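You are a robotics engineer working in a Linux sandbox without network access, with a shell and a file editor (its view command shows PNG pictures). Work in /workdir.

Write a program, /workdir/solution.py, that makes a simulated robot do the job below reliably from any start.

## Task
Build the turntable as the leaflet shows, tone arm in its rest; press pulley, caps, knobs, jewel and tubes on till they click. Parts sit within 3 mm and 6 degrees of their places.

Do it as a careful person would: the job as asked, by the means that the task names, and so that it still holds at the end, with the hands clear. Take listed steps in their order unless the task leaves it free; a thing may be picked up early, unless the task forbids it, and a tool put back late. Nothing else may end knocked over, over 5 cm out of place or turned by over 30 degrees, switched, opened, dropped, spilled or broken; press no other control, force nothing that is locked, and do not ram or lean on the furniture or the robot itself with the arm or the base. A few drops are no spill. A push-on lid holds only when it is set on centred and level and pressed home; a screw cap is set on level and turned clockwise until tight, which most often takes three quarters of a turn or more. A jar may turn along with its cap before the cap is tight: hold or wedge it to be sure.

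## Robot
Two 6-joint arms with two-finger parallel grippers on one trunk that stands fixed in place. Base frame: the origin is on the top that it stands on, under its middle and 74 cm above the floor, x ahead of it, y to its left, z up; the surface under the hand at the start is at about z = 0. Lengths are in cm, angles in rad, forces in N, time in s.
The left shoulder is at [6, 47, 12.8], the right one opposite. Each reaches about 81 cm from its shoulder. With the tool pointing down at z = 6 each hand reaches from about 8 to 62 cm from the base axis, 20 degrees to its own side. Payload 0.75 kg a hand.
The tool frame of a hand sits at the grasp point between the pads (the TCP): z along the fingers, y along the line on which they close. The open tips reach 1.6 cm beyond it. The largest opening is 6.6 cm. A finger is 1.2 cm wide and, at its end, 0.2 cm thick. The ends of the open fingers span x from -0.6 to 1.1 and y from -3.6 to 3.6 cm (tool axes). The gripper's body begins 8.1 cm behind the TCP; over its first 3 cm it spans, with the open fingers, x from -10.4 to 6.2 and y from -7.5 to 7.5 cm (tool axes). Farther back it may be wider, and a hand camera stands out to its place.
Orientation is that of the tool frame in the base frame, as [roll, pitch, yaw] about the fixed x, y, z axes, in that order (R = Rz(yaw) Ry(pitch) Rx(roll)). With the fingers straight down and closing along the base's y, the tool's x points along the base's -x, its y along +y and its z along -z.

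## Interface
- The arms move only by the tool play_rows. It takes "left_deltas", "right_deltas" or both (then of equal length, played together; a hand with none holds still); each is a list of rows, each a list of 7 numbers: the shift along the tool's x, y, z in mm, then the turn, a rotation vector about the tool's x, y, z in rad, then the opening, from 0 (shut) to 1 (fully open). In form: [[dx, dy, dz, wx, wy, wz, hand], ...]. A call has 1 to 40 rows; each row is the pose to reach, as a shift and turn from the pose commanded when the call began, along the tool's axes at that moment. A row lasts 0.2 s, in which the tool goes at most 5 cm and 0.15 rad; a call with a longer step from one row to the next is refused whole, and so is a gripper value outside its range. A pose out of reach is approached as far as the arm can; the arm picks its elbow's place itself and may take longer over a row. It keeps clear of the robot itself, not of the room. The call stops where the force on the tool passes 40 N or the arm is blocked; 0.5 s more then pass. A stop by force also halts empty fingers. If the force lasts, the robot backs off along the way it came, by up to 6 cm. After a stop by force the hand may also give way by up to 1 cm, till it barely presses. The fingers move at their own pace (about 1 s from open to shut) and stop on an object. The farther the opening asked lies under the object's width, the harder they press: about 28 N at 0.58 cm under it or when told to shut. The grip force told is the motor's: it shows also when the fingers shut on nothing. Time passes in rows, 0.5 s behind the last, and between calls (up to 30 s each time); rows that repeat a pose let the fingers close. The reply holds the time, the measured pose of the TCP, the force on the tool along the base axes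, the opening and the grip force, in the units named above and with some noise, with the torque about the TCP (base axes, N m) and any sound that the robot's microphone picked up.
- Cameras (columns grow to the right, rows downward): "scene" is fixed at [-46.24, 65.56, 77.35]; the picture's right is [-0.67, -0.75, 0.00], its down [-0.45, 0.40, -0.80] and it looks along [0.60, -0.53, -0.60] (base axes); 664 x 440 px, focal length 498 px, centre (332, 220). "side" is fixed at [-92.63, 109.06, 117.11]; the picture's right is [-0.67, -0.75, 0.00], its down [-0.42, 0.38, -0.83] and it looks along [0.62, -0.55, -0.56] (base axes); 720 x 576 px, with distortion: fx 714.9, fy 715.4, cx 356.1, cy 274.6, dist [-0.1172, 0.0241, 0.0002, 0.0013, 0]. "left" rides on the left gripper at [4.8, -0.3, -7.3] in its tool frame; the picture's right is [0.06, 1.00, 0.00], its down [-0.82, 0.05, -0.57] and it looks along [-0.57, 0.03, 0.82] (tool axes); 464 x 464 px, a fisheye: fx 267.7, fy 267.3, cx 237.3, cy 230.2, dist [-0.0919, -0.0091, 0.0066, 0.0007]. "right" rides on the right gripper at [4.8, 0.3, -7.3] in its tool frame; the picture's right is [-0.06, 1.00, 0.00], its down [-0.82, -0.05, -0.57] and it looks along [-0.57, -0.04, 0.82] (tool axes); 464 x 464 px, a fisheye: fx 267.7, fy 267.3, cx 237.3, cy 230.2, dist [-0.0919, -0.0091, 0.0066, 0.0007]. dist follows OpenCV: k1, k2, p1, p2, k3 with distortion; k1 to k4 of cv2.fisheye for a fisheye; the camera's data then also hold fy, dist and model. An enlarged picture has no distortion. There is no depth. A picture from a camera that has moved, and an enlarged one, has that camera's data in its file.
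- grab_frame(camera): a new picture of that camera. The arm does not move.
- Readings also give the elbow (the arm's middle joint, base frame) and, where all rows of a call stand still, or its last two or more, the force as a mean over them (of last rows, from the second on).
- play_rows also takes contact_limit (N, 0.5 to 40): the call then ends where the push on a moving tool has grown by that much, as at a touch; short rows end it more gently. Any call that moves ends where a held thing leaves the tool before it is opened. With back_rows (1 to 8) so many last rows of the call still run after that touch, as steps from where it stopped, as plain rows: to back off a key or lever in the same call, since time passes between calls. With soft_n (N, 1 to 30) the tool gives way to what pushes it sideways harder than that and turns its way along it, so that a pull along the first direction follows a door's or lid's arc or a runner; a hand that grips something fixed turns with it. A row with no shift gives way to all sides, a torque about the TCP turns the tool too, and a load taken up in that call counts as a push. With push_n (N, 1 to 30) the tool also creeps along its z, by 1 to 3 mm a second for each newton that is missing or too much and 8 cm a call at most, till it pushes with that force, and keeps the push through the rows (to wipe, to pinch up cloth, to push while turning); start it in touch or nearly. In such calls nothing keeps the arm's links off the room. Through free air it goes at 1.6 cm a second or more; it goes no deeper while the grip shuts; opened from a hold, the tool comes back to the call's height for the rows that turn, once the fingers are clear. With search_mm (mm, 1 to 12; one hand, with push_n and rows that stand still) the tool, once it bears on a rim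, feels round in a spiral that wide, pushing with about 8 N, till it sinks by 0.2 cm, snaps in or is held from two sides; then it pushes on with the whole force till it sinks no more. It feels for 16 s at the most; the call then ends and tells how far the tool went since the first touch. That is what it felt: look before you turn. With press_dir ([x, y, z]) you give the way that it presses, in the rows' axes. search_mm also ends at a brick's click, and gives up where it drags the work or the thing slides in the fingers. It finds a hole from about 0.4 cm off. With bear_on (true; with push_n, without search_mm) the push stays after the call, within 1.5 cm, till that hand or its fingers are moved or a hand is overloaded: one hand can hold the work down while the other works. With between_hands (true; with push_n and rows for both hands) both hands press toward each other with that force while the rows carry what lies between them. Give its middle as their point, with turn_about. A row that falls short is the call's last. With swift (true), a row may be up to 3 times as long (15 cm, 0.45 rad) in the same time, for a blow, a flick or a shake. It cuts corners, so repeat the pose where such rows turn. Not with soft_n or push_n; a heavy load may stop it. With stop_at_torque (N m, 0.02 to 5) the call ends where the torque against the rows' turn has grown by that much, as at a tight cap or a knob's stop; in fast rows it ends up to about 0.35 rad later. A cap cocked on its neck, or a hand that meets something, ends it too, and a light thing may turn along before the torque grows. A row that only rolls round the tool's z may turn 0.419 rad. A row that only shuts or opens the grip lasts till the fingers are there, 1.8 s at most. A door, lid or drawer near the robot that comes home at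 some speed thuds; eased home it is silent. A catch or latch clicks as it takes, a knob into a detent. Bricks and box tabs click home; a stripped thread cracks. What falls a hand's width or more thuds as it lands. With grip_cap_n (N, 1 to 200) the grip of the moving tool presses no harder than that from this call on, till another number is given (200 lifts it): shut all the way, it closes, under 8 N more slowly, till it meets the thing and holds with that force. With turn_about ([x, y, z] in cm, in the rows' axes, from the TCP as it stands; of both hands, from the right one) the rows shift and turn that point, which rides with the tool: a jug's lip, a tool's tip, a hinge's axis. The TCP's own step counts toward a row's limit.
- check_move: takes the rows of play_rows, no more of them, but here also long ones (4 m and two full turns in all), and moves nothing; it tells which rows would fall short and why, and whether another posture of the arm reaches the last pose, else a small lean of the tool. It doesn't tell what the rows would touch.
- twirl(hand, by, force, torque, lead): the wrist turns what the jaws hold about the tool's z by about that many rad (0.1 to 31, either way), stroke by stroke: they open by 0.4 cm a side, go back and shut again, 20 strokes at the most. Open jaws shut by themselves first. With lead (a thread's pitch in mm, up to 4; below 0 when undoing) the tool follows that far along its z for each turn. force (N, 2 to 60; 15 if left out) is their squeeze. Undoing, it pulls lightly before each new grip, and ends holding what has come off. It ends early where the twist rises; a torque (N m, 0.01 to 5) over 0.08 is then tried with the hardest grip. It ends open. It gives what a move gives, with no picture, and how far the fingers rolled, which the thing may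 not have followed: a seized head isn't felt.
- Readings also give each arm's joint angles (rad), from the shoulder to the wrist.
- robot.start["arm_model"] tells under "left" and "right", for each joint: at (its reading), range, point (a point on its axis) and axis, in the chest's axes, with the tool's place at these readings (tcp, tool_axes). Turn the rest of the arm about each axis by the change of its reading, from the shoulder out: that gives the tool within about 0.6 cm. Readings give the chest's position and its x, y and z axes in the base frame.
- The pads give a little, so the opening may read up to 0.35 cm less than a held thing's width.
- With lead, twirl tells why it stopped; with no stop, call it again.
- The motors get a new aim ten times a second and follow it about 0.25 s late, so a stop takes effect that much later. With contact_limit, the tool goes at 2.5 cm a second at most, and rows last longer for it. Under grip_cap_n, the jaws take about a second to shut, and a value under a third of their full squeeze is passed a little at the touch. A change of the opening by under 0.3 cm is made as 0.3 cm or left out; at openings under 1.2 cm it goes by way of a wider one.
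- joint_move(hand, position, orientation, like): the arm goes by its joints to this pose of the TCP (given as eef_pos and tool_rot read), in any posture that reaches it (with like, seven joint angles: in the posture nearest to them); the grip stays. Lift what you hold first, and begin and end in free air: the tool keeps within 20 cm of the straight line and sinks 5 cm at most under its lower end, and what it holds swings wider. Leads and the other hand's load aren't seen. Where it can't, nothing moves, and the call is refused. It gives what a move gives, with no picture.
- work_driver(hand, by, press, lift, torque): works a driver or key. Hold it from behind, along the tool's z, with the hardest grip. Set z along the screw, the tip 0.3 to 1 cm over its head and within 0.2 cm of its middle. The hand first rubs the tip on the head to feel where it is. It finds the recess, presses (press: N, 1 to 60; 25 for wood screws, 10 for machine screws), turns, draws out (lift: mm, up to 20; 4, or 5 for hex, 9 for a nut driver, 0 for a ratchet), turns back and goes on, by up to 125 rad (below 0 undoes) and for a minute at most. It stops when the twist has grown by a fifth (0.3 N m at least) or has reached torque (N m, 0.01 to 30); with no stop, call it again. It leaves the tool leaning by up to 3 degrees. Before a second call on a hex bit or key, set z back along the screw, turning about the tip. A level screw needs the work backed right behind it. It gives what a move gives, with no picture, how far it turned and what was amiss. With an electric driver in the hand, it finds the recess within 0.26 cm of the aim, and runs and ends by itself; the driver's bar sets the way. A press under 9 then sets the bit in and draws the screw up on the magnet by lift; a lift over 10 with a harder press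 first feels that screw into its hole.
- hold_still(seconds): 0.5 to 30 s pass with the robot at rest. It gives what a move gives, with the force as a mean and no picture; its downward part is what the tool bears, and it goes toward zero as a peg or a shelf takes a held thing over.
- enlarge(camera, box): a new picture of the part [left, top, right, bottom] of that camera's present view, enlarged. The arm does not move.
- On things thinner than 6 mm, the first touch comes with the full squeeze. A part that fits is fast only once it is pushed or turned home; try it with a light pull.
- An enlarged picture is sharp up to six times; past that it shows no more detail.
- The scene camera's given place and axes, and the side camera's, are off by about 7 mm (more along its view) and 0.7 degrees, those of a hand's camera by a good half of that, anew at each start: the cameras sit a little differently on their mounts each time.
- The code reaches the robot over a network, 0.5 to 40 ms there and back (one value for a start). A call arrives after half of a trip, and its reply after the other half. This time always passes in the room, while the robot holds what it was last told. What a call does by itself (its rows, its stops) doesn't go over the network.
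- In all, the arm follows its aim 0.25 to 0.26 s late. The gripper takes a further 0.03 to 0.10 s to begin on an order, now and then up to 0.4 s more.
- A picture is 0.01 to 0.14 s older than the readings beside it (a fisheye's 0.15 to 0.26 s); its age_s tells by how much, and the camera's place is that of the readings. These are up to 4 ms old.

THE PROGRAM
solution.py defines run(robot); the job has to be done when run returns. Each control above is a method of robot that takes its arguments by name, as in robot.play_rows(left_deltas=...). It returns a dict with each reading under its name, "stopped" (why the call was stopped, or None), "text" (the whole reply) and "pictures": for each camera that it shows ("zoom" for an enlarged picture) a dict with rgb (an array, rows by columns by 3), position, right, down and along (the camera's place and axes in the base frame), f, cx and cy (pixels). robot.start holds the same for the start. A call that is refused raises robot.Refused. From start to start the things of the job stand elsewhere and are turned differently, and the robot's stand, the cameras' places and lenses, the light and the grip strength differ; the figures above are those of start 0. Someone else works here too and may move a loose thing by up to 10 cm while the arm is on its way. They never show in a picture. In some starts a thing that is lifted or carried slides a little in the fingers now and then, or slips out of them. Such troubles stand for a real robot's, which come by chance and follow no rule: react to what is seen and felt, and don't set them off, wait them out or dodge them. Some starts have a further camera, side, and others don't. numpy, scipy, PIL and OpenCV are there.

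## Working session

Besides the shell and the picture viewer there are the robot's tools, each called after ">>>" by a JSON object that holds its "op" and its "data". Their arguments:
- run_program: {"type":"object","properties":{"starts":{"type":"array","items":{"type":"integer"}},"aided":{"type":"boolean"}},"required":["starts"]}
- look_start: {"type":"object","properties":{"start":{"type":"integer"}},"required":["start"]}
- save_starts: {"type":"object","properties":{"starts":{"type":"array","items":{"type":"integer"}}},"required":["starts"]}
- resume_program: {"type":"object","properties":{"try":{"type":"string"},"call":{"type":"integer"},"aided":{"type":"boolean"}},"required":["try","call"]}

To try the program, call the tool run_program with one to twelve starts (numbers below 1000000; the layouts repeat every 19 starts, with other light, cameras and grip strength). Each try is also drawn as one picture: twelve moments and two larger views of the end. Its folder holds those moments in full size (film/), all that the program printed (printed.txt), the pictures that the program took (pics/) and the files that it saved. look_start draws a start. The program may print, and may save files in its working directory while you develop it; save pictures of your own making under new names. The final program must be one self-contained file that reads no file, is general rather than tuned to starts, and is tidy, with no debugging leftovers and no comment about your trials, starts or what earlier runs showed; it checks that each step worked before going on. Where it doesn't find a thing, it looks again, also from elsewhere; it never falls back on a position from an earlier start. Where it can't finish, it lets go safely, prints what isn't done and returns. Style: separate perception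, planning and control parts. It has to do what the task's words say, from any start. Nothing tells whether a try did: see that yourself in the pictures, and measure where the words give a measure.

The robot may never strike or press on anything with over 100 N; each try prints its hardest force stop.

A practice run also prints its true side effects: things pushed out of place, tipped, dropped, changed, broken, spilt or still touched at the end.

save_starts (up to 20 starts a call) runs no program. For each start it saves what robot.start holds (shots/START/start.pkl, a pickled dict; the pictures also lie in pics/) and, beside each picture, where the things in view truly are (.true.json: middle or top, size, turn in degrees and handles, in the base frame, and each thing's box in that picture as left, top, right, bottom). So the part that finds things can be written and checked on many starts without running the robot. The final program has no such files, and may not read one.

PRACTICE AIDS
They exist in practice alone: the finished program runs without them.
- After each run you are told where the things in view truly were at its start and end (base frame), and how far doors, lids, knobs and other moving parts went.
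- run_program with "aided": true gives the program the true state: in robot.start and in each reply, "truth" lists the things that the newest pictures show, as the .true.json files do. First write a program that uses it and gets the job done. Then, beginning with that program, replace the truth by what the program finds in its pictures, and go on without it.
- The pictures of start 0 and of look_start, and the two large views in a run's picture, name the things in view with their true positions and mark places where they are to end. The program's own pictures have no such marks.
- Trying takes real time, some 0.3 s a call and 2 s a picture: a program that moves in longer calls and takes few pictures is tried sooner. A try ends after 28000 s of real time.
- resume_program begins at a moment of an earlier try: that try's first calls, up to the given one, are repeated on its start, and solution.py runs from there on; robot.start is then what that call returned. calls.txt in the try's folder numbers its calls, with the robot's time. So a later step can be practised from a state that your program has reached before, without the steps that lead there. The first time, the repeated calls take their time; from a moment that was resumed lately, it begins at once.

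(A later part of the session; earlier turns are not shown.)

```bash
cd /workdir && cat src/22_room* src/30_picture* src/35_calibration*
```

```text
# =============================================================================
# The room: what else stands on the table, and where everything is
# =============================================================================

MAST = [Lathe([(5.0, 0.0), (5.0, 4.8), (3.8, 4.8), (3.8, 9.5)]), rod((0, 0, 8), (-19, 0, 60), 2.6)]
LEAFLET_STAND = Block([(x, y, z) for y in (-21.2, 21.2) for x, z in ((0, 0), (0, 0.5), (14.9, 26.3), (19.5, 0))])
UNSEEN_STAND = Block([(x, y, z) for y in (-45.0, 45.0) for x, z in ((45, 0), (60, 26.3), (65, 0))])
TABLE_AREA = ((-4.0, 76.0), (-86.0, 86.0))     # the table lies within this
SAFE_AREA = ((-4.0, 66.0), (-56.0, 68.0))      # and no wall stands within this


def arm_base(side):
    x, y, _ = SHOULDER[side]
    return [post(x, y, [(7.5, 0.0), (7.5, 7.5), (5.5, 7.5), (5.5, 15.5)]), box((x - 20, x), (y - 7, y + 7), (0, 6))]


def base_margin(side, points):
    """How far these points of a hand stay outside the space that the robot keeps free about that arm's base."""
    radii = np.interp(points[:, 2], [0, 3, 6, 9, 12, 15, 18, 24], [9.4, 10.8, 12.0, 9.6, 7.3, 8.2, 8.6, 4.5])
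    return (np.linalg.norm((points - SHOULDER[side])[:, :2], axis=1) - radii).min()


BASE_PLATES = [post(x, y, [(10.9, -1.0), (10.9, 0.6)]) for x, y, _ in SHOULDER.values()]


def arm_links(side, q):
    shoulder, elbow, wrist = joint_frames(side, q)[1][1:4]
    knee = shoulder + 30.0 * rot_z(q[0]) @ rot_y(q[1])[:, 2]
    return [rod(shoulder, knee, 3.8), rod(knee - 0.5 * (elbow - knee), elbow, 3.8), rod(elbow, wrist, 3.8)]


def whole_arm(side, q):
    return arm_links(side, q) + moved(fingers(FULL_OPENING) + HAND_BODY, tool_pose(side, q))


@dataclass(eq=False)
class Part:
    kind: Kind
    pose: np.ndarray
    stays_in_reach: bool = False

    @property
    def solids(self):
        return moved(self.kind.solids, self.pose)

    @property
    def centre(self):
        return apply(self.pose, self.kind.centre)

    @property
    def level(self):
        """The height of what it rests on."""
        lowest = apply(self.pose, self.kind.points)[:, 2].min()
        return next((level for level in (0.0, DECK_HEIGHT) if abs(lowest - level) < 0.6), lowest)


class World:
    """What is known of the table and the things on it."""

    def __init__(self):
        self.plinth = None
        self.stand = UNSEEN_STAND
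        self.table = SAFE_AREA
        self.loose = []      # parts that lie about
        self.filled = []     # seats that have their part
        self.clicked = []    # seats whose part has been heard to click

    def is_done(self, seat):
        return seat in self.filled and (seat in self.clicked or not seat.clicks)

    def vacate(self, seat):
        self.filled = [other for other in self.filled if other is not seat]
        self.clicked = [other for other in self.clicked if other is not seat]

    def furniture(self):
        return [self.stand, *MAST, *arm_base("left"), *arm_base("right")]

    def turntable(self):
        """The plinth with the parts fitted so far, in the plinth's frame."""
        return PLINTH + [solid for seat in self.filled for solid in seat.solids]

    def things(self, without=None):
        """The turntable and the loose parts, in the base frame."""
        solids = [] if self.plinth is None else moved(self.turntable(), self.plinth)
        return solids + [solid for part in self.loose if part is not without for solid in part.solids]

    def beyond_deck(self, points):
        """How far points lie outside the deck, seen from above."""
        return (np.abs(apply(inverse(self.plinth), points)[..., :2]) - [17.0, 11.0]).max(-1)

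    def tiles(self):
        """Points in the plinth's frame, one within 5 cm of each place where a part may come to lie on the turntable."""
        tiles = [(x, y, 0.0) for x in (-12.6, -4.2, 4.2, 12.6) for y in (-7.2, 0.0, 7.2)]
        if any(seat.kind is PLATTER for seat in self.filled):
            tiles += [(SPINDLE[0] + x, SPINDLE[1] + y, 4.2) for x in (-4.5, 4.5) for y in (-4.5, 4.5)]
        return np.array(tiles)

    def has_room_for(self, part):
        """Whether the part can be there without cutting into what is known."""
        return all(solid.distance(apply(part.pose, part.kind.points)).min() > -0.45 for solid in self.things())

    def missing(self):
        """The kinds of the parts that are neither fitted nor known to lie somewhere, one entry a part."""
        kinds = [seat.kind for seat in STEPS if seat not in self.filled]
        for part in self.loose:
            if part.kind in kinds:
                kinds.remove(part.kind)
        return kinds

    def when_due(self, kind, tidied):
        """This world as it will be when the last part of a kind is due, and that part's seat.
        Unless `tidied`, the parts that are fitted by then also still lie about."""
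        later = copy.copy(self)
        seat = [seat for seat in STEPS if seat.kind is kind][-1]
        later.filled = STEPS[:STEPS.index(seat)]
        later.loose = [part for part in self.loose if not tidied or KINDS.index(part.kind) >= KINDS.index(kind)]
        return later, seat

    def take_note(self, part):
        """Enters a sighted part. Returns whether that told anything new."""
        for known in self.loose:
            if known.kind is part.kind and np.linalg.norm(known.centre - part.centre) < 1.8:
                known.pose = part.pose
                return False
        if part.kind not in self.missing():
            return False
        self.loose.append(part)
        return True


# =============================================================================
# Perception: pictures, and fitting known shapes to their edges
# =============================================================================

PIXEL_ORIGIN = -0.5
FISHEYE_RADIUS = 250.0
EDGE_NOISE, EDGE_HALF = 1.5, 5.0     # slopes of colour that count as no edge, and as half a clear one


def values_at(image, pixels):
    """An image's values at an array of pixels with two leading dimensions."""
    return cv2.remap(image, np.asarray(pixels, np.float32), None, cv2.INTER_LINEAR, borderMode=cv2.BORDER_REPLICATE)


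class Picture:
    """One picture with its lens. Points are given in the camera's frame (right, down, along)."""

    def __init__(self, data):
        self.rgb = np.asarray(data["rgb"], np.float32)
        self.size = np.array(self.rgb.shape[1::-1])
        self.focal = np.array([data["f"], data.get("fy", data["f"])])
        self.centre = np.array([data["cx"], data["cy"]]) + PIXEL_ORIGIN
        self.fisheye = np.array(data["dist"]) if data.get("model") == "fisheye" else None
        self.smooth = cv2.GaussianBlur(self.rgb, (0, 0), 0.9)
        self.evened = self.smooth * np.float32(np.clip(140 / (np.percentile(self.rgb, 75) + 1), 0.8, 2.2))
        self._edge_maps = {}

    def project(self, points):
        if self.fisheye is None:
            return points[..., :2] / np.maximum(points[..., 2:], 1e-3) * self.focal + self.centre
        radial = np.linalg.norm(points[..., :2], axis=-1, keepdims=True) + 1e-12
        return points[..., :2] / radial * self.bend(np.arctan2(radial, points[..., 2:])) * self.focal + self.centre

    def bend(self, angle):
        k, a = self.fisheye, angle * angle
        return angle * (1 + a * (k[0] + a * (k[1] + a * (k[2] + a * k[3]))))

    def rays(self, pixels):
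        """Unit directions through the given pixels."""
        flat = (np.asarray(pixels, float) - self.centre) / self.focal
        if self.fisheye is None:
            return unit(np.concatenate([flat, np.ones_like(flat[..., :1])], -1))
        table = np.linspace(0, 1.6, 400)
        angle = np.interp(np.linalg.norm(flat, axis=-1, keepdims=True), self.bend(table), table)
        return np.concatenate([unit(flat) * np.sin(angle), np.cos(angle)], -1)

    def grid(self, stride=1):
        """Unit directions through every `stride`-th pixel."""
        u, v = (np.arange(0, size, stride) + (stride - 1) / 2 for size in self.size)
        return self.rays(np.stack(np.meshgrid(u, v), -1))

    def shows(self, points, margin=3.0):
        pixels = self.project(points)
        inside = np.all((pixels > margin) & (pixels < self.size - 1 - margin), -1) & (points[..., 2] > 0.5)
        if self.fisheye is not None:
            inside &= np.linalg.norm(pixels - self.centre, axis=-1) < FISHEYE_RADIUS - margin
        return inside

    def scale(self, point):
        """Pixels per cm at a point."""
        return self.focal[0] / (np.linalg.norm(point) if self.fisheye is not None else max(point[2], 1.0))

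    def trace(self, points, tangents):
        """Pixels of edge points, and the edges' normals in the picture."""
        pixels = self.project(points)
        along = unit(self.project(points + 1e-3 * tangents) - pixels)
        return pixels, np.stack([-along[..., 1], along[..., 0]], -1)

    def find_edges(self, pixels, normals, reach):
        """For each point, the offset along its normal of the likeliest edge, and that edge's clarity (0 to 1)."""
        steps = np.arange(-reach - 1.5, reach + 1.51, 0.5)
        across = pixels[:, None] + steps[:, None] * normals[:, None]
        aside = np.stack([normals[:, 1], -normals[:, 0]], 1)[:, None] * 1.5
        left, middle, right = (values_at(self.evened, across + side * aside) for side in (-1, 0, 1))
        profile = (left + middle + right) / 3
        slope = np.linalg.norm(profile[:, 2:] - profile[:, :-2], axis=2)
        askew = np.linalg.norm(right - left, axis=2)[:, 2:-2] / 3
        before, here, after = slope[:, :-2], slope[:, 1:-1], slope[:, 2:]
        strength = np.maximum(here - 1.5 * askew - EDGE_NOISE, 0) * ((here >= before) & (here > after))
        clarity = strength / (strength + EDGE_HALF)
        best = np.argmax(clarity * np.exp(-0.8 * (steps[2:-2] / reach) ** 2), axis=1)
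        before, here, after, clarity = (a[np.arange(len(best)), best] for a in (before, here, after, clarity))
        fine = 0.25 * (before - after) / np.minimum(before - 2 * here + after, -1e-6)
        return steps[2:-2][best] + np.clip(fine, -0.25, 0.25), clarity

    def edge_maps(self, slack):
        """For each of eight edge directions, how clearly such an edge lies within `slack` pixels of each pixel."""
        if slack not in self._edge_maps:
            gx, gy = (cv2.Sobel(self.evened, cv2.CV_32F, *order, scale=1 / 8) for order in ((1, 0), (0, 1)))
            xx, xy, yy = (gx * gx).sum(2), (gx * gy).sum(2), (gy * gy).sum(2)
            maps = []
            for angle in np.arange(8) * math.pi / 8:
                c, s = math.cos(angle), math.sin(angle)
                across, along = (np.sqrt(np.maximum(a * a * xx + 2 * a * b * xy + b * b * yy, 0))
                                 for a, b in ((c, s), (-s, c)))
                strength = np.maximum(across - 1.5 * along - EDGE_NOISE, 0)
                clarity = cv2.dilate(strength / (strength + EDGE_HALF), np.ones((2 * slack + 1,) * 2))
                maps.append(cv2.GaussianBlur(clarity, (0, 0), 0.5 + 0.5 * slack))
            self._edge_maps[slack] = maps
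        return self._edge_maps[slack]


def showing(picture, T, points, screens):
    """Which points of a thing that stands at T are in the picture and not behind the screens.

    `screens` lists (solids, pose) of other things that may stand in the way.
    """
    keep = picture.shows(apply(T, points))
    for others, at in screens:
        keep[keep] = ~hidden_by(others, inverse(at)[:3, 3], apply(inverse(at) @ T, points[keep]))
    return keep


def edges_in(picture, solids, T, screens=(), pitch=4.0, most=900):
    """The edge points and tangents of `solids` (in their own frame) that show when they stand at T."""
    nearest = min((apply(T, solid.centre) for solid in solids), key=np.linalg.norm)
    points, tangents = visible_edges(solids, inverse(T)[:3, 3], max(pitch / picture.scale(nearest), 0.02))
    keep = np.flatnonzero(showing(picture, T, points, screens))
    keep = keep[np.unique(np.linspace(0, len(keep) - 1, min(most, len(keep))).astype(int))]
    return points[keep], tangents[keep]


def sweep(picture, solids, T, reach, screens=(), slack=1, marks=()):
    """Slide the outline of `solids` over the picture by up to `reach` pixels. Returns the best score and pose.

    `marks` pairs further points of the solids with maps that tell how well each pixel suits them.
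    """
    points, tangents = edges_in(picture, solids, T, screens, most=300)
    if len(points) < 10:
        return 0.0, T
    pixels, normals = picture.trace(apply(T, points), tangents @ T[:3, :3].T)
    bins = np.round(np.arctan2(normals[:, 1], normals[:, 0]) * 8 / math.pi).astype(int) % 8
    maps, reach = picture.edge_maps(slack), int(reach)
    scores = summed_windows([maps[k] for k in bins], pixels, reach)
    if marks:
        spots, suits = zip(*marks)
        scores = (scores + summed_windows(suits, picture.project(apply(T, spots)), reach)) / 2
    v, u = np.unravel_index(np.argmax(scores), scores.shape)
    middle = pixels.mean(0)
    turn = turn_between(*picture.rays([middle, middle + [u - reach, v - reach]]))
    return float(scores[v, u]), pose(rotation=turn) @ T


def summed_windows(maps, pixels, reach):
    """The mean of the square windows about each pixel in its map."""
    total, side = np.zeros((2 * reach + 1,) * 2, np.float32), 2 * reach + 1
    for image, (u, v) in zip(maps, np.round(pixels).astype(int) - reach):
        window = image[max(v, 0):max(v + side, 0), max(u, 0):max(u + side, 0)]
        total[max(-v, 0):, max(-u, 0):][:window.shape[0], :window.shape[1]] += window
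    return total / len(pixels)


@dataclass
class Fit:
    pose: np.ndarray          # of the thing, in the camera's frame
    information: np.ndarray   # what the edges alone tell about nudges of that pose
    support: float            # how clearly the expected edges were found, 0 to 1
    count: int                # edge points that were looked for


def fit_edges(pictures, solids, start, prior, screens=(), reaches=(8, 5, 3, 2, 2), expected=None):
    """Move `solids` from pose `start` till their edges lie on those of the pictures (all from one viewpoint).

    `prior` is the information matrix that holds the pose near `expected`.
    """
    T, expected = start, start if expected is None else expected
    information, support, count = np.zeros((6, 6)), 0.0, 0
    for reach in reaches:
        found = []
        for picture in pictures:
            points, tangents = edges_in(picture, solids, T, screens)
            if len(points) > 5:
                pixels, normals = picture.trace(apply(T, points), tangents @ T[:3, :3].T)
                offsets, clarity = picture.find_edges(pixels, normals, reach)
                found.append((picture, points, normals, (pixels * normals).sum(1) + offsets, clarity))
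        if not found:
            return Fit(T, np.zeros((6, 6)), 0.0, 0)

        def misses(at):
            return np.concatenate([(p.project(apply(at, points)) * normals).sum(1) - levels
                                   for p, points, normals, levels, _ in found])

        clarity = np.concatenate([entry[4] for entry in found])
        miss = misses(T)
        slopes = np.stack([(misses(nudged(T, step)) - miss) / 1e-4 for step in 1e-4 * np.eye(6)], 1)
        pull, step = difference(expected, T), np.zeros(6)
        for width in (0.6 * reach, 0.4 * reach, 0.3 * reach, 0.25 * reach):
            weights = clarity ** 2 / (1 + ((miss + slopes @ step) / width) ** 2) ** 2 / (0.75 * reach) ** 2
            information = slopes.T @ (weights[:, None] * slopes)
            step = np.linalg.solve(information + prior, prior @ pull - slopes.T @ (weights * miss))
        T = nudged(T, step)
        support, count = float(np.mean(clarity * np.exp(-((miss + slopes @ step) / 1.2) ** 2))), len(miss)
    return Fit(T, information, support, count)


# =============================================================================
# Perception: calibrating the joints' zeros and the hand cameras on the plinth
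# =============================================================================

def firmness(shift, turn):
    """The information matrix of a pose known within `shift` cm and `turn` degrees (one value or three each)."""
    return np.diag(np.concatenate([np.broadcast_to(shift, 3), np.radians(np.broadcast_to(turn, 3))]) ** -2.0)


def in_axes(rotation, information):
    """An information matrix re-expressed in the frame where its own axes are the columns of `rotation`."""
    turn = np.kron(np.eye(2), rotation)
    return turn @ information @ turn.T


def camera_pose(data):
    axes = np.stack([data["right"], data["down"], data["along"]], 1)
    return pose(data["position"], Rotation.from_matrix(axes).as_matrix())


def read_pose(reply, side):
    return pose(reply[f"{side}_eef_pos"], Rotation.from_euler("xyz", reply[f"{side}_tool_rot"]).as_matrix())


class ArmModel:
    """What turns an arm's readings into true poses: the joints' zero errors and the camera's place on the hand."""

    def __init__(self, side, nominal_camera):
        self.side = side
        self.nominal_camera = nominal_camera
        self.set(np.zeros(12))

    def set(self, errors):
        self.errors = errors
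        self.camera = nudged(self.nominal_camera, errors[6:])

    def true_joints(self, read):
        return read + self.errors[:6]

    def read_joints(self, true):
        return true - self.errors[:6]

    def camera_at(self, read):
        return tool_pose(self.side, self.true_joints(read)) @ self.camera


class Calibration:
    """Fits both arms' errors, and the plinth's place, to sightings of the plinth and of the fingertips."""

    SPREAD = np.concatenate([np.radians([1.2, 0.7, 0.8, 2.5, 1.3, 3.5]), [0.35] * 3, np.radians([0.35] * 3)])

    def __init__(self, models):
        self.models = models
        self.plinth_sightings, self.finger_sightings = [], []

    @staticmethod
    def whitener(fit, play, pivot):
        """Scales a fit's miss to standard deviations, given `play` (cm, degrees) of the pose about `pivot`."""
        lever = np.eye(6)
        lever[:3, 3:] = np.cross(fit.pose[:3, 3] - pivot, np.eye(3))
        spread = 6 * np.linalg.inv(fit.information + firmness(20, 40)) + lever @ np.linalg.inv(firmness(*play)) @ lever.T
        return np.linalg.cholesky(np.linalg.inv(spread)).T

    def add_plinth(self, side, read, fit):
        tool = inverse(self.models[side].camera)[:3, 3]
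        self.plinth_sightings.append((side, read, fit.pose, self.whitener(fit, (0.07, 0.15), tool)))

    def add_fingers(self, side, fit):
        self.finger_sightings.append((side, fit.pose, self.whitener(fit, (0.03, 0.1), fit.pose[:3, 3])))

    def solve(self, plinth):
        """Updates the arms' models and returns the plinth's pose."""
        def unpack(x):
            for side, errors in zip(SIDES, x[4:].reshape(2, 12)):
                self.models[side].set(errors * self.SPREAD)
            return pose((x[0], x[1], DECK_HEIGHT + 0.1 * x[3]), rot_z(x[2]))

        def misses(x):
            at = unpack(x)
            seen = [scale @ difference(sighted, inverse(self.models[side].camera_at(read)) @ at)
                    for side, read, sighted, scale in self.plinth_sightings]
            held = [scale @ difference(sighted, inverse(self.models[side].camera))
                    for side, sighted, scale in self.finger_sightings]
            return np.concatenate([x[3:], *seen, *held])

        start = np.concatenate([plinth[:2, 3], [yaw_of(plinth), 0.0],
                                *[self.models[side].errors / self.SPREAD for side in SIDES]])
        return unpack(least_squares(misses, start, loss="soft_l1", f_scale=2.5, max_nfev=12).x)
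```

```bash
cd /workdir && cat src/38_view* src/39_parts*
```

```text
# =============================================================================
# Perception: what a hand camera sees of the table
# =============================================================================

TABLE_SPREAD = np.array([0.1, 0.1, 0.7], np.float32)     # how far the table's hue strays from place to place


def hue(rgb):
    """Red and blue against green, and the brightness, all on a log scale."""
    level = np.log(rgb + 6.0)
    return np.stack([level[..., 0] - level[..., 1], level[..., 2] - level[..., 1], level.mean(-1)], -1)


def disc(radius):
    return cv2.getStructuringElement(cv2.MORPH_ELLIPSE, (2 * int(radius) + 1,) * 2)


def widened(mask, radius):
    return cv2.dilate(mask.astype(np.uint8), disc(radius)) > 0


def plane_hits(eye, rays, height=0.0):
    """Where rays meet a level plane; those that do not are cut off far away."""
    return eye + rays * ((height - eye[2]) / np.minimum(rays[..., 2:], -0.02))


def inside(points, area, margin=0.0):
    (x0, x1), (y0, y1) = area
    x, y = points[..., 0], points[..., 1]
    return (x > x0 + margin) & (x < x1 - margin) & (y > y0 + margin) & (y < y1 - margin)


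class View:
    """The full picture of a hand's camera, with the arm's readings at that time."""

    def __init__(self, model, read, opening, picture):
        self.model, self.read, self.opening, self.picture = model, read, opening, picture

    @property
    def side(self):
        return self.model.side

    @property
    def camera(self):
        return self.model.camera_at(self.read)

    @property
    def hand(self):
        """The hand, as a screen in the camera's way."""
        return fingers(round(self.opening, 2)) + HAND_BODY[:1], inverse(self.model.camera)

    def screens(self, solids):
        """The hand and some solids of the base frame, as screens."""
        return [self.hand, (solids, inverse(self.camera))]

    def table_hits(self, stride=1, height=0.0):
        """The points of the table behind a grid of pixels."""
        camera = self.camera
        return plane_hits(camera[:3, 3], self.picture.grid(stride) @ camera[:3, :3].T, height)

    def covered(self, solids, margin):
        """The pixels where any of the solids (in the base frame) show, widened by `margin` pixels."""
        hits = self.table_hits(2)
        mask = hidden_by(solids, self.camera[:3, 3], hits.reshape(-1, 3)).reshape(hits.shape[:2])
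        return widened(cv2.resize(mask.astype(np.uint8) * 255, tuple(self.picture.size)) > 127, margin)

    def clear(self):
        """The pixels that look past the hand."""
        solids, at = self.hand
        return self.picture.shows(10 * self.picture.grid(), 0.0) & ~self.covered(moved(solids, self.camera @ at), 7)

    def table_hue(self):
        """For each pixel, the hue that the bare table has thereabouts."""
        hues = hue(self.picture.smooth)
        bare = self.clear & inside(self.table_hits(), TABLE_AREA, 4.0)
        green = hues[bare & (hues[..., 0] < 0.05) & (hues[..., 1] < -0.08)]
        usual = np.median(green, 0) if len(green) else np.array([-0.15, -0.3, 4.6], np.float32)
        for width in (2.0, 1.0, 0.8):
            near = green[np.linalg.norm((green - usual) / TABLE_SPREAD, axis=1) < width]
            usual = near.mean(0) if len(near) else usual
        local = usual
        for _ in range(2):
            weight = ~widened(~bare | (np.linalg.norm((hues - local) / TABLE_SPREAD, axis=2) > 1), 2)
            weight = np.dstack([weight] * 3).astype(np.float32)
            total, share = (cv2.GaussianBlur(image, (0, 0), 14) for image in (hues * weight, weight))
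            local = (total + 0.01 * usual) / (share + 0.01)
        return local

    def hues(self, picture):
        """The hues of the full picture, or of an enlarged part of it, against that of the table."""
        return hue(picture.smooth) - values_at(self.table_hue, self.picture.project(picture.grid()))

    def odd(self):
        """The pixels that do not look like the bare table."""
        return np.linalg.norm(self.hues(self.picture) / TABLE_SPREAD, axis=2) > 1

    def sample(self, image, points, camera=None):
        """An image of the full picture's size at a grid of points in the base frame; 0 where it shows none."""
        local = apply(inverse(self.camera if camera is None else camera), points)
        pixels = np.where(self.picture.shows(local)[..., None], self.picture.project(local), -10.0)
        return cv2.remap(image.astype(np.float32), pixels.astype(np.float32), None, cv2.INTER_LINEAR)


def level_grid(area, cell, height=0.0):
    """Points of a level plane, in rows along x and columns along y."""
    x, y = (np.arange(low, high, cell) for low, high in area)
    return np.stack(np.broadcast_arrays(x[:, None], y[None, :], height), -1)


def best_placing(votes, grid, pattern, yaws):
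    """The score and pose at which `pattern(x, y)` gathers most votes on a level grid."""
    cell = grid[1, 0, 0] - grid[0, 0, 0]
    x, y = np.meshgrid(*[np.arange(-26.0, 26.01, cell)] * 2, indexing="ij")
    placings = []
    for yaw in yaws:
        c, s = math.cos(yaw), math.sin(yaw)
        scores = cv2.filter2D(votes, -1, pattern(x * c + y * s, y * c - x * s), borderType=cv2.BORDER_CONSTANT)
        best = np.unravel_index(np.argmax(scores), scores.shape)
        placings.append((scores[best] * cell ** 2, pose(grid[best], rot_z(yaw))))
    return max(placings, key=lambda placing: placing[0])


def sight_fingers(view, pictures):
    """Where the fingertips show: the tool's pose in the camera's frame."""
    solids, expected = fingers(round(view.opening, 2))[:2], inverse(view.model.camera)
    start = sweep(pictures[0], solids, expected, 0.9 * pictures[0].scale(expected[:3, 3]), slack=3)[1]
    start = pose(start[:3, 3], expected[:3, :3])
    return fit_edges(pictures, solids, start, firmness(0.35, 0.35), reaches=(12, 8, 5, 3, 2, 2), expected=expected)


def on_table(plinth):
    """A sighted pose of the plinth, set level on the table."""
    return pose((*plinth[:2, 3], DECK_HEIGHT), rot_z(yaw_of(plinth)))


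def sight_plinth(view, solids, plinth, doubt, screens=()):
    """Fit the plinth near the pose `plinth`, which may be off by `doubt` cm."""
    picture, screens = view.picture, [view.hand, *screens]
    expected = inverse(view.camera) @ plinth
    pixels = doubt * picture.scale(expected[:3, 3])
    starts = [expected @ pose(rotation=rot_z(turn)) for turn in np.radians([0, -3, 3, -6, 6]) if abs(turn) < 0.04 * doubt]
    swept = sorted((sweep(picture, solids, start, pixels, screens, slack=3) for start in starts), key=lambda s: -s[0])
    fits = [fit_edges([picture], solids, start, firmness(doubt, 1.5 * doubt), screens, (10, 8, 6, 4, 3, 2, 2))
            for _, start in swept[:2]]
    return max(fits, key=lambda fit: fit.support)


def sight_seat(view, solids, plinth, seat, screens):
    """Fit the plinth from close by, where it is already known within a few millimetres. Returns its pose and the fit."""
    local = pose((*seat.place, 0.0))
    solids, back = moved(solids, inverse(local)), inverse(view.camera)
    expected = back @ plinth @ local
    prior = in_axes(back[:3, :3], firmness((0.7, 0.7, 0.15), (0.3, 0.3, 1.5)))
    start = sweep(view.picture, solids, expected, 1.2 * view.picture.scale(expected[:3, 3]), screens, slack=3)[1]
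    fits = [fit_edges([view.picture], solids, at, prior, screens, (10, 7, 5, 3, 2, 2), expected) for at in (start, expected)]
    fit = max(fits, key=lambda fit: fit.support)
    return view.camera @ fit.pose @ inverse(local), fit


def discover_plinth(view, solids):
    """Look for the plinth's wooden deck anywhere on the table. Returns the best fit."""
    def deck(x, y):
        out = np.maximum(np.abs(x) - 17, np.abs(y) - 11)
        return (out < 0) - 0.5 * ((out > 0) & (out < 4))

    grid = level_grid(((-6.0, 66.0), (-50.0, 50.0)), 0.5, DECK_HEIGHT)
    wood = np.where(view.hues(view.picture)[..., 0] > 0.45, 1.0, -1.0 * ~view.odd)
    at = best_placing(view.sample(wood * view.clear, grid), grid, deck, np.radians(np.arange(0, 180, 4)))[1]
    return max((sight_plinth(view, solids, at @ pose(rotation=rot_z(turn)), 3.0) for turn in (0, math.pi)),
               key=lambda fit: fit.support)


def map_table(world, views):
    """Sets how far the table reaches and where the leaflet stands, from where these views show bare table."""
    def stand_foot(x, y):
        beside = np.maximum(-x, np.abs(y) - 21)
        return (x < 6) * ((beside < 0) - 1.0 * ((beside > 0) & (beside < 3)))

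    grid = level_grid(TABLE_AREA, 0.5)
    bare, odd = np.zeros(grid.shape[:2], bool), np.zeros(grid.shape[:2], bool)
    for view in views:
        steep = unit(view.camera[:3, 3] - grid)[..., 2] > 0.45
        open_to_view = view.clear & ~view.covered(world.things(), 4)
        bare |= steep & (view.sample(open_to_view & ~view.odd, grid) > 0.9)
        odd |= steep & (view.sample(open_to_view & view.odd, grid) > 0.9)
    bare = cv2.morphologyEx(bare.astype(np.uint8), cv2.MORPH_OPEN, disc(3)) > 0
    world.table = tuple((min(low, seen.min(initial=0.0)), max(high, seen.max(initial=0.0)))
                        for (low, high), seen in zip(SAFE_AREA, grid[bare].T))
    votes = np.where(bare, -1.0, odd) * inside(grid, ((38.0, world.table[0][1] - 2), world.table[1]))
    score, at = best_placing(votes.astype(np.float32), grid, stand_foot, np.radians(np.arange(-12, 12.1, 1.0)))
    if score > 280:
        world.stand = LEAFLET_STAND.moved(at)


# =============================================================================
# Perception: telling the parts apart
# =============================================================================

UPRIGHT, LYING, UPSIDE_DOWN = np.eye(3), rot_y(math.pi / 2), rot_y(math.pi)


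def resting(kind, rotation, place):
    """The pose of a part so turned that rests on the level of `place`, with its middle above that point."""
    offset = rotation @ kind.centre
    return pose(place - [offset[0], offset[1], (kind.points @ rotation[2]).min()], rotation)


def settled(kind, T):
    """A sighted pose, levelled to the nearest way in which the part can rest."""
    axis = T[:3, 2]
    if abs(axis[2]) > 0.7:
        rotation = turn_between(axis, UP * np.sign(axis[2])) @ T[:3, :3]
    else:
        rotation = rot_z(math.atan2(axis[1], axis[0])) @ LYING
        if kind.turns:
            rotation = rotation @ rot_z(math.pi / 2 * round(yaw_of(rotation.T @ T[:3, :3]) / (math.pi / 2)))
    return pose(apply(T, kind.centre) - rotation @ kind.centre, rotation)


def postures(kind, tumbled):
    """The ways a part may lie: as it comes in the kit, or also as it may after a fall."""
    count = max(24, 12 * round(kind.extent / 1.7)) if kind.turns else 24
    headings = [rot_z(2 * math.pi * k / count) for k in range(count)]
    standing = headings[:count // kind.turns if kind.turns else 1]
    lying = [heading @ LYING @ rot_z(turn) for heading in headings for turn in [0.0, math.pi / max(kind.turns, 1)][:1 + bool(kind.turns)]]
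    if not tumbled:
        return lying if kind is TUBE else standing
    return standing + [heading @ UPSIDE_DOWN for heading in standing] + ([] if kind is PLATTER else lying)


@dataclass
class Sighting:
    part: Part
    edges: float       # how well the outline, the colours and the bare ground about it bear it out, each 0 to 1
    colours: float
    ground: float

    @property
    def score(self):
        return self.edges ** 0.5 * self.colours ** 0.3 * self.ground ** 0.2


class Closeup:
    """An enlarged part of a view, in which parts are looked for. `others` are solids that may hide them."""

    def __init__(self, view, picture, others):
        self.view, self.picture, self.screens = view, picture, view.screens(others)
        self.camera = view.camera
        self.hues = view.hues(picture)
        self._suits = {}
        far = apply(self.camera, 90.0 * picture.grid(4))
        taken = hidden_by([solid for solid in others if solid.slim], self.camera[:3, 3], far.reshape(-1, 3))
        self.free = 1 - cv2.resize(taken.reshape(far.shape[:2]).astype(np.float32), tuple(picture.size))

    def suits(self, paint):
        """How well each pixel that shows no other part suits a paint, 0 to 1."""
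        if paint not in self._suits:
            middle, spread = PAINTS[paint]
            away = (((self.hues - np.float32(middle)) / np.float32(spread)) ** 2).sum(2)
            self._suits[paint] = self.free / (1 + (away / 6) ** 2)
        return self._suits[paint]

    def marks(self, kind, T):
        """The part's painted points that show when it is at T in the camera's frame, with their paints."""
        shown = ~hidden_by(kind.solids, inverse(T)[:3, 3], kind.painted)
        shown &= showing(self.picture, T, kind.painted, self.screens)
        return [(kind.painted[i], kind.paints[i]) for i in np.flatnonzero(shown)]

    def lay(self, kind, rotation, through, level):
        """The pose of a part resting on `level` whose middle shows in line with the point `through`."""
        eye = self.camera[:3, 3]
        height = apply(resting(kind, rotation, UP * level), kind.centre)[2]
        place = plane_hits(eye, unit(through - eye), height)
        return resting(kind, rotation, np.array([place[0], place[1], level]))

    def try_out(self, kind, rotation, through, level, reach):
        """Slides one posture over the picture within `reach` cm. Returns the score and where it suits best."""
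        T = inverse(self.camera) @ self.lay(kind, rotation, through, level)
        marks = [(point, self.suits(paint)) for point, paint in self.marks(kind, T)]
        score, T = sweep(self.picture, kind.solids, T, reach * self.picture.scale(T[:3, 3]), self.screens, 3, marks)
        return score, Part(kind, self.lay(kind, rotation, apply(self.camera @ T, kind.centre), level))

    def refine(self, part):
        """Fits a resting part closely and judges the fit."""
        kind, back = part.kind, inverse(self.camera)
        prior = in_axes(back[:3, :3], firmness((0.6, 0.6, 0.15), (0.7, 0.7, 8.0)))
        fit = fit_edges([self.picture], kind.solids, back @ part.pose, prior, self.screens, (12, 8, 5, 3, 2))
        whole = len(edges_in(self.picture, kind.solids, fit.pose)[0])
        in_picture = self.picture.shows(apply(fit.pose, kind.points)).mean() * fit.count / max(whole, 1)
        marks = self.marks(kind, fit.pose)
        colours = np.mean([self.value(self.suits(paint), apply(fit.pose, point)) for point, paint in marks] or [0.5])
        return Sighting(Part(kind, settled(kind, self.camera @ fit.pose)), fit.support * min(1.0, in_picture / 0.6),
                        float(colours), self.ground_about(kind, fit.pose, part.level))

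    def value(self, image, point):
        u, v = np.round(self.picture.project(point)).astype(int)
        return image[v, u]

    def ground_about(self, kind, T, level):
        """The share of bare ground in a ring round the part's outline."""
        outline = np.zeros(self.hues.shape[:2], np.uint8)
        for solid in kind.solids:
            corners = self.picture.project(apply(T, solid.surface(0.4)))
            cv2.fillConvexPoly(outline, cv2.convexHull(corners.clip(-2000, 2000).astype(np.int32)), 1)
        away = cv2.distanceTransform(1 - outline, cv2.DIST_L2, 3) / self.picture.scale(T[:3, 3])
        ring = np.argwhere((away > 0.2) & (away < 0.45))[::7]
        points = plane_hits(self.camera[:3, 3], self.picture.rays(ring[:, ::-1]) @ self.camera[:3, :3].T, level + 0.1)
        v, u = ring[showing(self.picture, inverse(self.camera), points, self.screens)].T
        ground = self.suits("black") if level > DECK_HEIGHT + 3.5 else np.maximum(self.suits("table"), self.suits("wood"))
        return float(ground[v, u].mean()) if len(v) else 0.3

    def recognise(self, kinds, through, reach, level=0.0, tumbled=False):
        """The sightings of parts of these kinds about the point `through`, the likeliest first."""
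        tries = [self.try_out(kind, rotation, through, level, reach)
                 for kind in kinds for rotation in postures(kind, tumbled)]
        chosen = []
        for _, part in sorted(tries, key=lambda entry: -entry[0]):
            if len(chosen) < 7 and sum(other.kind is part.kind for other in chosen) < (7 if len(kinds) == 1 else 3):
                chosen.append(part)
        return sorted(map(self.refine, chosen), key=lambda sighting: -sighting.score)


@dataclass
class Spot:
    """Something in a view that is not bare table and not a known thing."""
    point: np.ndarray
    radius: float
    whole: bool        # it lies free of the picture's rim and of the known things


def unexplained_spots(view, world, others):
    """`others` are the solids that are known to stand about."""
    hits = view.table_hits(height=1.0)
    eye = view.camera[:3, 3]
    searched = view.clear & inside(hits, world.table, 2.5) & ~view.covered(others, 4)
    searched &= unit(eye - hits)[..., 2] > 0.55
    odd = cv2.morphologyEx((view.odd & searched).astype(np.uint8), cv2.MORPH_OPEN, disc(1))
    count, labels = cv2.connectedComponents(cv2.morphologyEx(odd, cv2.MORPH_CLOSE, disc(3)))
    rim, spots = widened(~searched, 2), []
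    for label in range(1, count):
        patch = labels == label
        rays = unit(hits[patch] - eye)
        middle = plane_hits(eye, unit(rays.mean(0)), 1.0)
        distance = np.linalg.norm(middle - eye)
        radius = np.linalg.norm(rays - unit(middle - eye), axis=1).max() * distance
        inner = cv2.distanceTransform((patch & ~rim).astype(np.uint8), cv2.DIST_L2, 3) * distance / view.picture.focal[0]
        if inner.max() > 0.45 and radius < 13:
            spots.append(Spot(middle, radius, not (patch & rim).any()))
    return spots


def absent_parts(view, world, scenery):
    """The loose parts in whose places the view shows bare table. `scenery(part)` gives all the other solids."""
    absent, eye = [], view.camera[:3, 3]
    for part in world.loose:
        points = apply(part.pose, part.kind.points[::3])[None]
        if (part.level == 0.0 and unit(eye - part.centre)[2] > 0.7 and view.sample(view.clear, points).min() > 0.9
                and view.sample(view.odd, points).mean() < 0.1 and not hidden_by(scenery(part), eye, points[0]).any()):
            absent.append(part)
    return absent


def sight_held(view, load):
    """Fits a held part, which may have slid down or swung in the fingers. Returns its pose in the tool, and the fit."""
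    to_camera = inverse(view.model.camera)
    prior = in_axes(to_camera[:3, :3], firmness((0.2, 0.08, 0.12), (1.0, 2.5, 1.0)))
    down = view.model.camera[:3, :3] @ view.camera[2, :3] * -1.0
    options = []
    for slide, swing in itertools.product((0.0, 0.35, 0.7), (0.0, 0.2, -0.2)):
        start = to_camera @ pose(PINCH + slide * down, rot_y(swing)) @ pose(-PINCH) @ load.pose
        fit = fit_edges([view.picture], load.kind.solids, start, prior, [view.hand], (8, 6, 4, 3, 2, 2))
        unlikely = 0.06 * bool(slide or swing) + 0.8 * np.linalg.norm((fit.pose - start)[:3, 3])
        options.append((fit.support - unlikely, fit))
    best = max(options, key=lambda option: option[0])[1]
    return view.model.camera @ best.pose, best


def showing_through(picture, solids, T, screens, cover):
    """How clearly those edges of `solids` at T show that the screen `cover` ought to hide, 0 to 1."""
    points, tangents = edges_in(picture, solids, T, screens, pitch=2.0, most=5000)
    covered = ~showing(picture, T, points, [cover])
    if covered.sum() < 4:
        return 0.0
    offsets, clarity = picture.find_edges(*picture.trace(apply(T, points[covered]), tangents[covered] @ T[:3, :3].T), 2)
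    return float(np.mean(clarity * np.exp(-(offsets / 1.2) ** 2)))


def sight_fitted(view, picture, world, seat):
    """Looks for a part on its seat. Returns its step from home in the base frame, or None if it is not there."""
    back = inverse(view.camera)
    others = PLINTH + [solid for other in world.filled if other is not seat for solid in other.solids]
    plinth = sight_seat(view, others, world.plinth, seat, [view.hand])[0]
    home, screens = plinth @ seat.pose, view.screens(moved(others, plinth))
    beneath = [solid for solid in others if solid.slim and math.dist(solid.centre[:2], seat.place) < 4.0]
    prior = in_axes(back[:3, :3], firmness((0.04, 0.04, 0.5), (2.0, 2.0, 3.0)))
    best, least = None, 0.17
    for height in np.arange(0.0, seat.mouth - seat.height + 0.4, 0.8):
        fit = fit_edges([picture], seat.kind.solids, back @ shifted(home, UP * height), prior, screens, (12, 8, 6, 4, 3, 2))
        score = fit.support - showing_through(picture, beneath, back @ plinth, screens, (seat.kind.solids, fit.pose))
        if score > least and fit.count > 15:
            best, least = difference(view.camera @ fit.pose, home), max(score + 0.1, 0.35)
    return best
```

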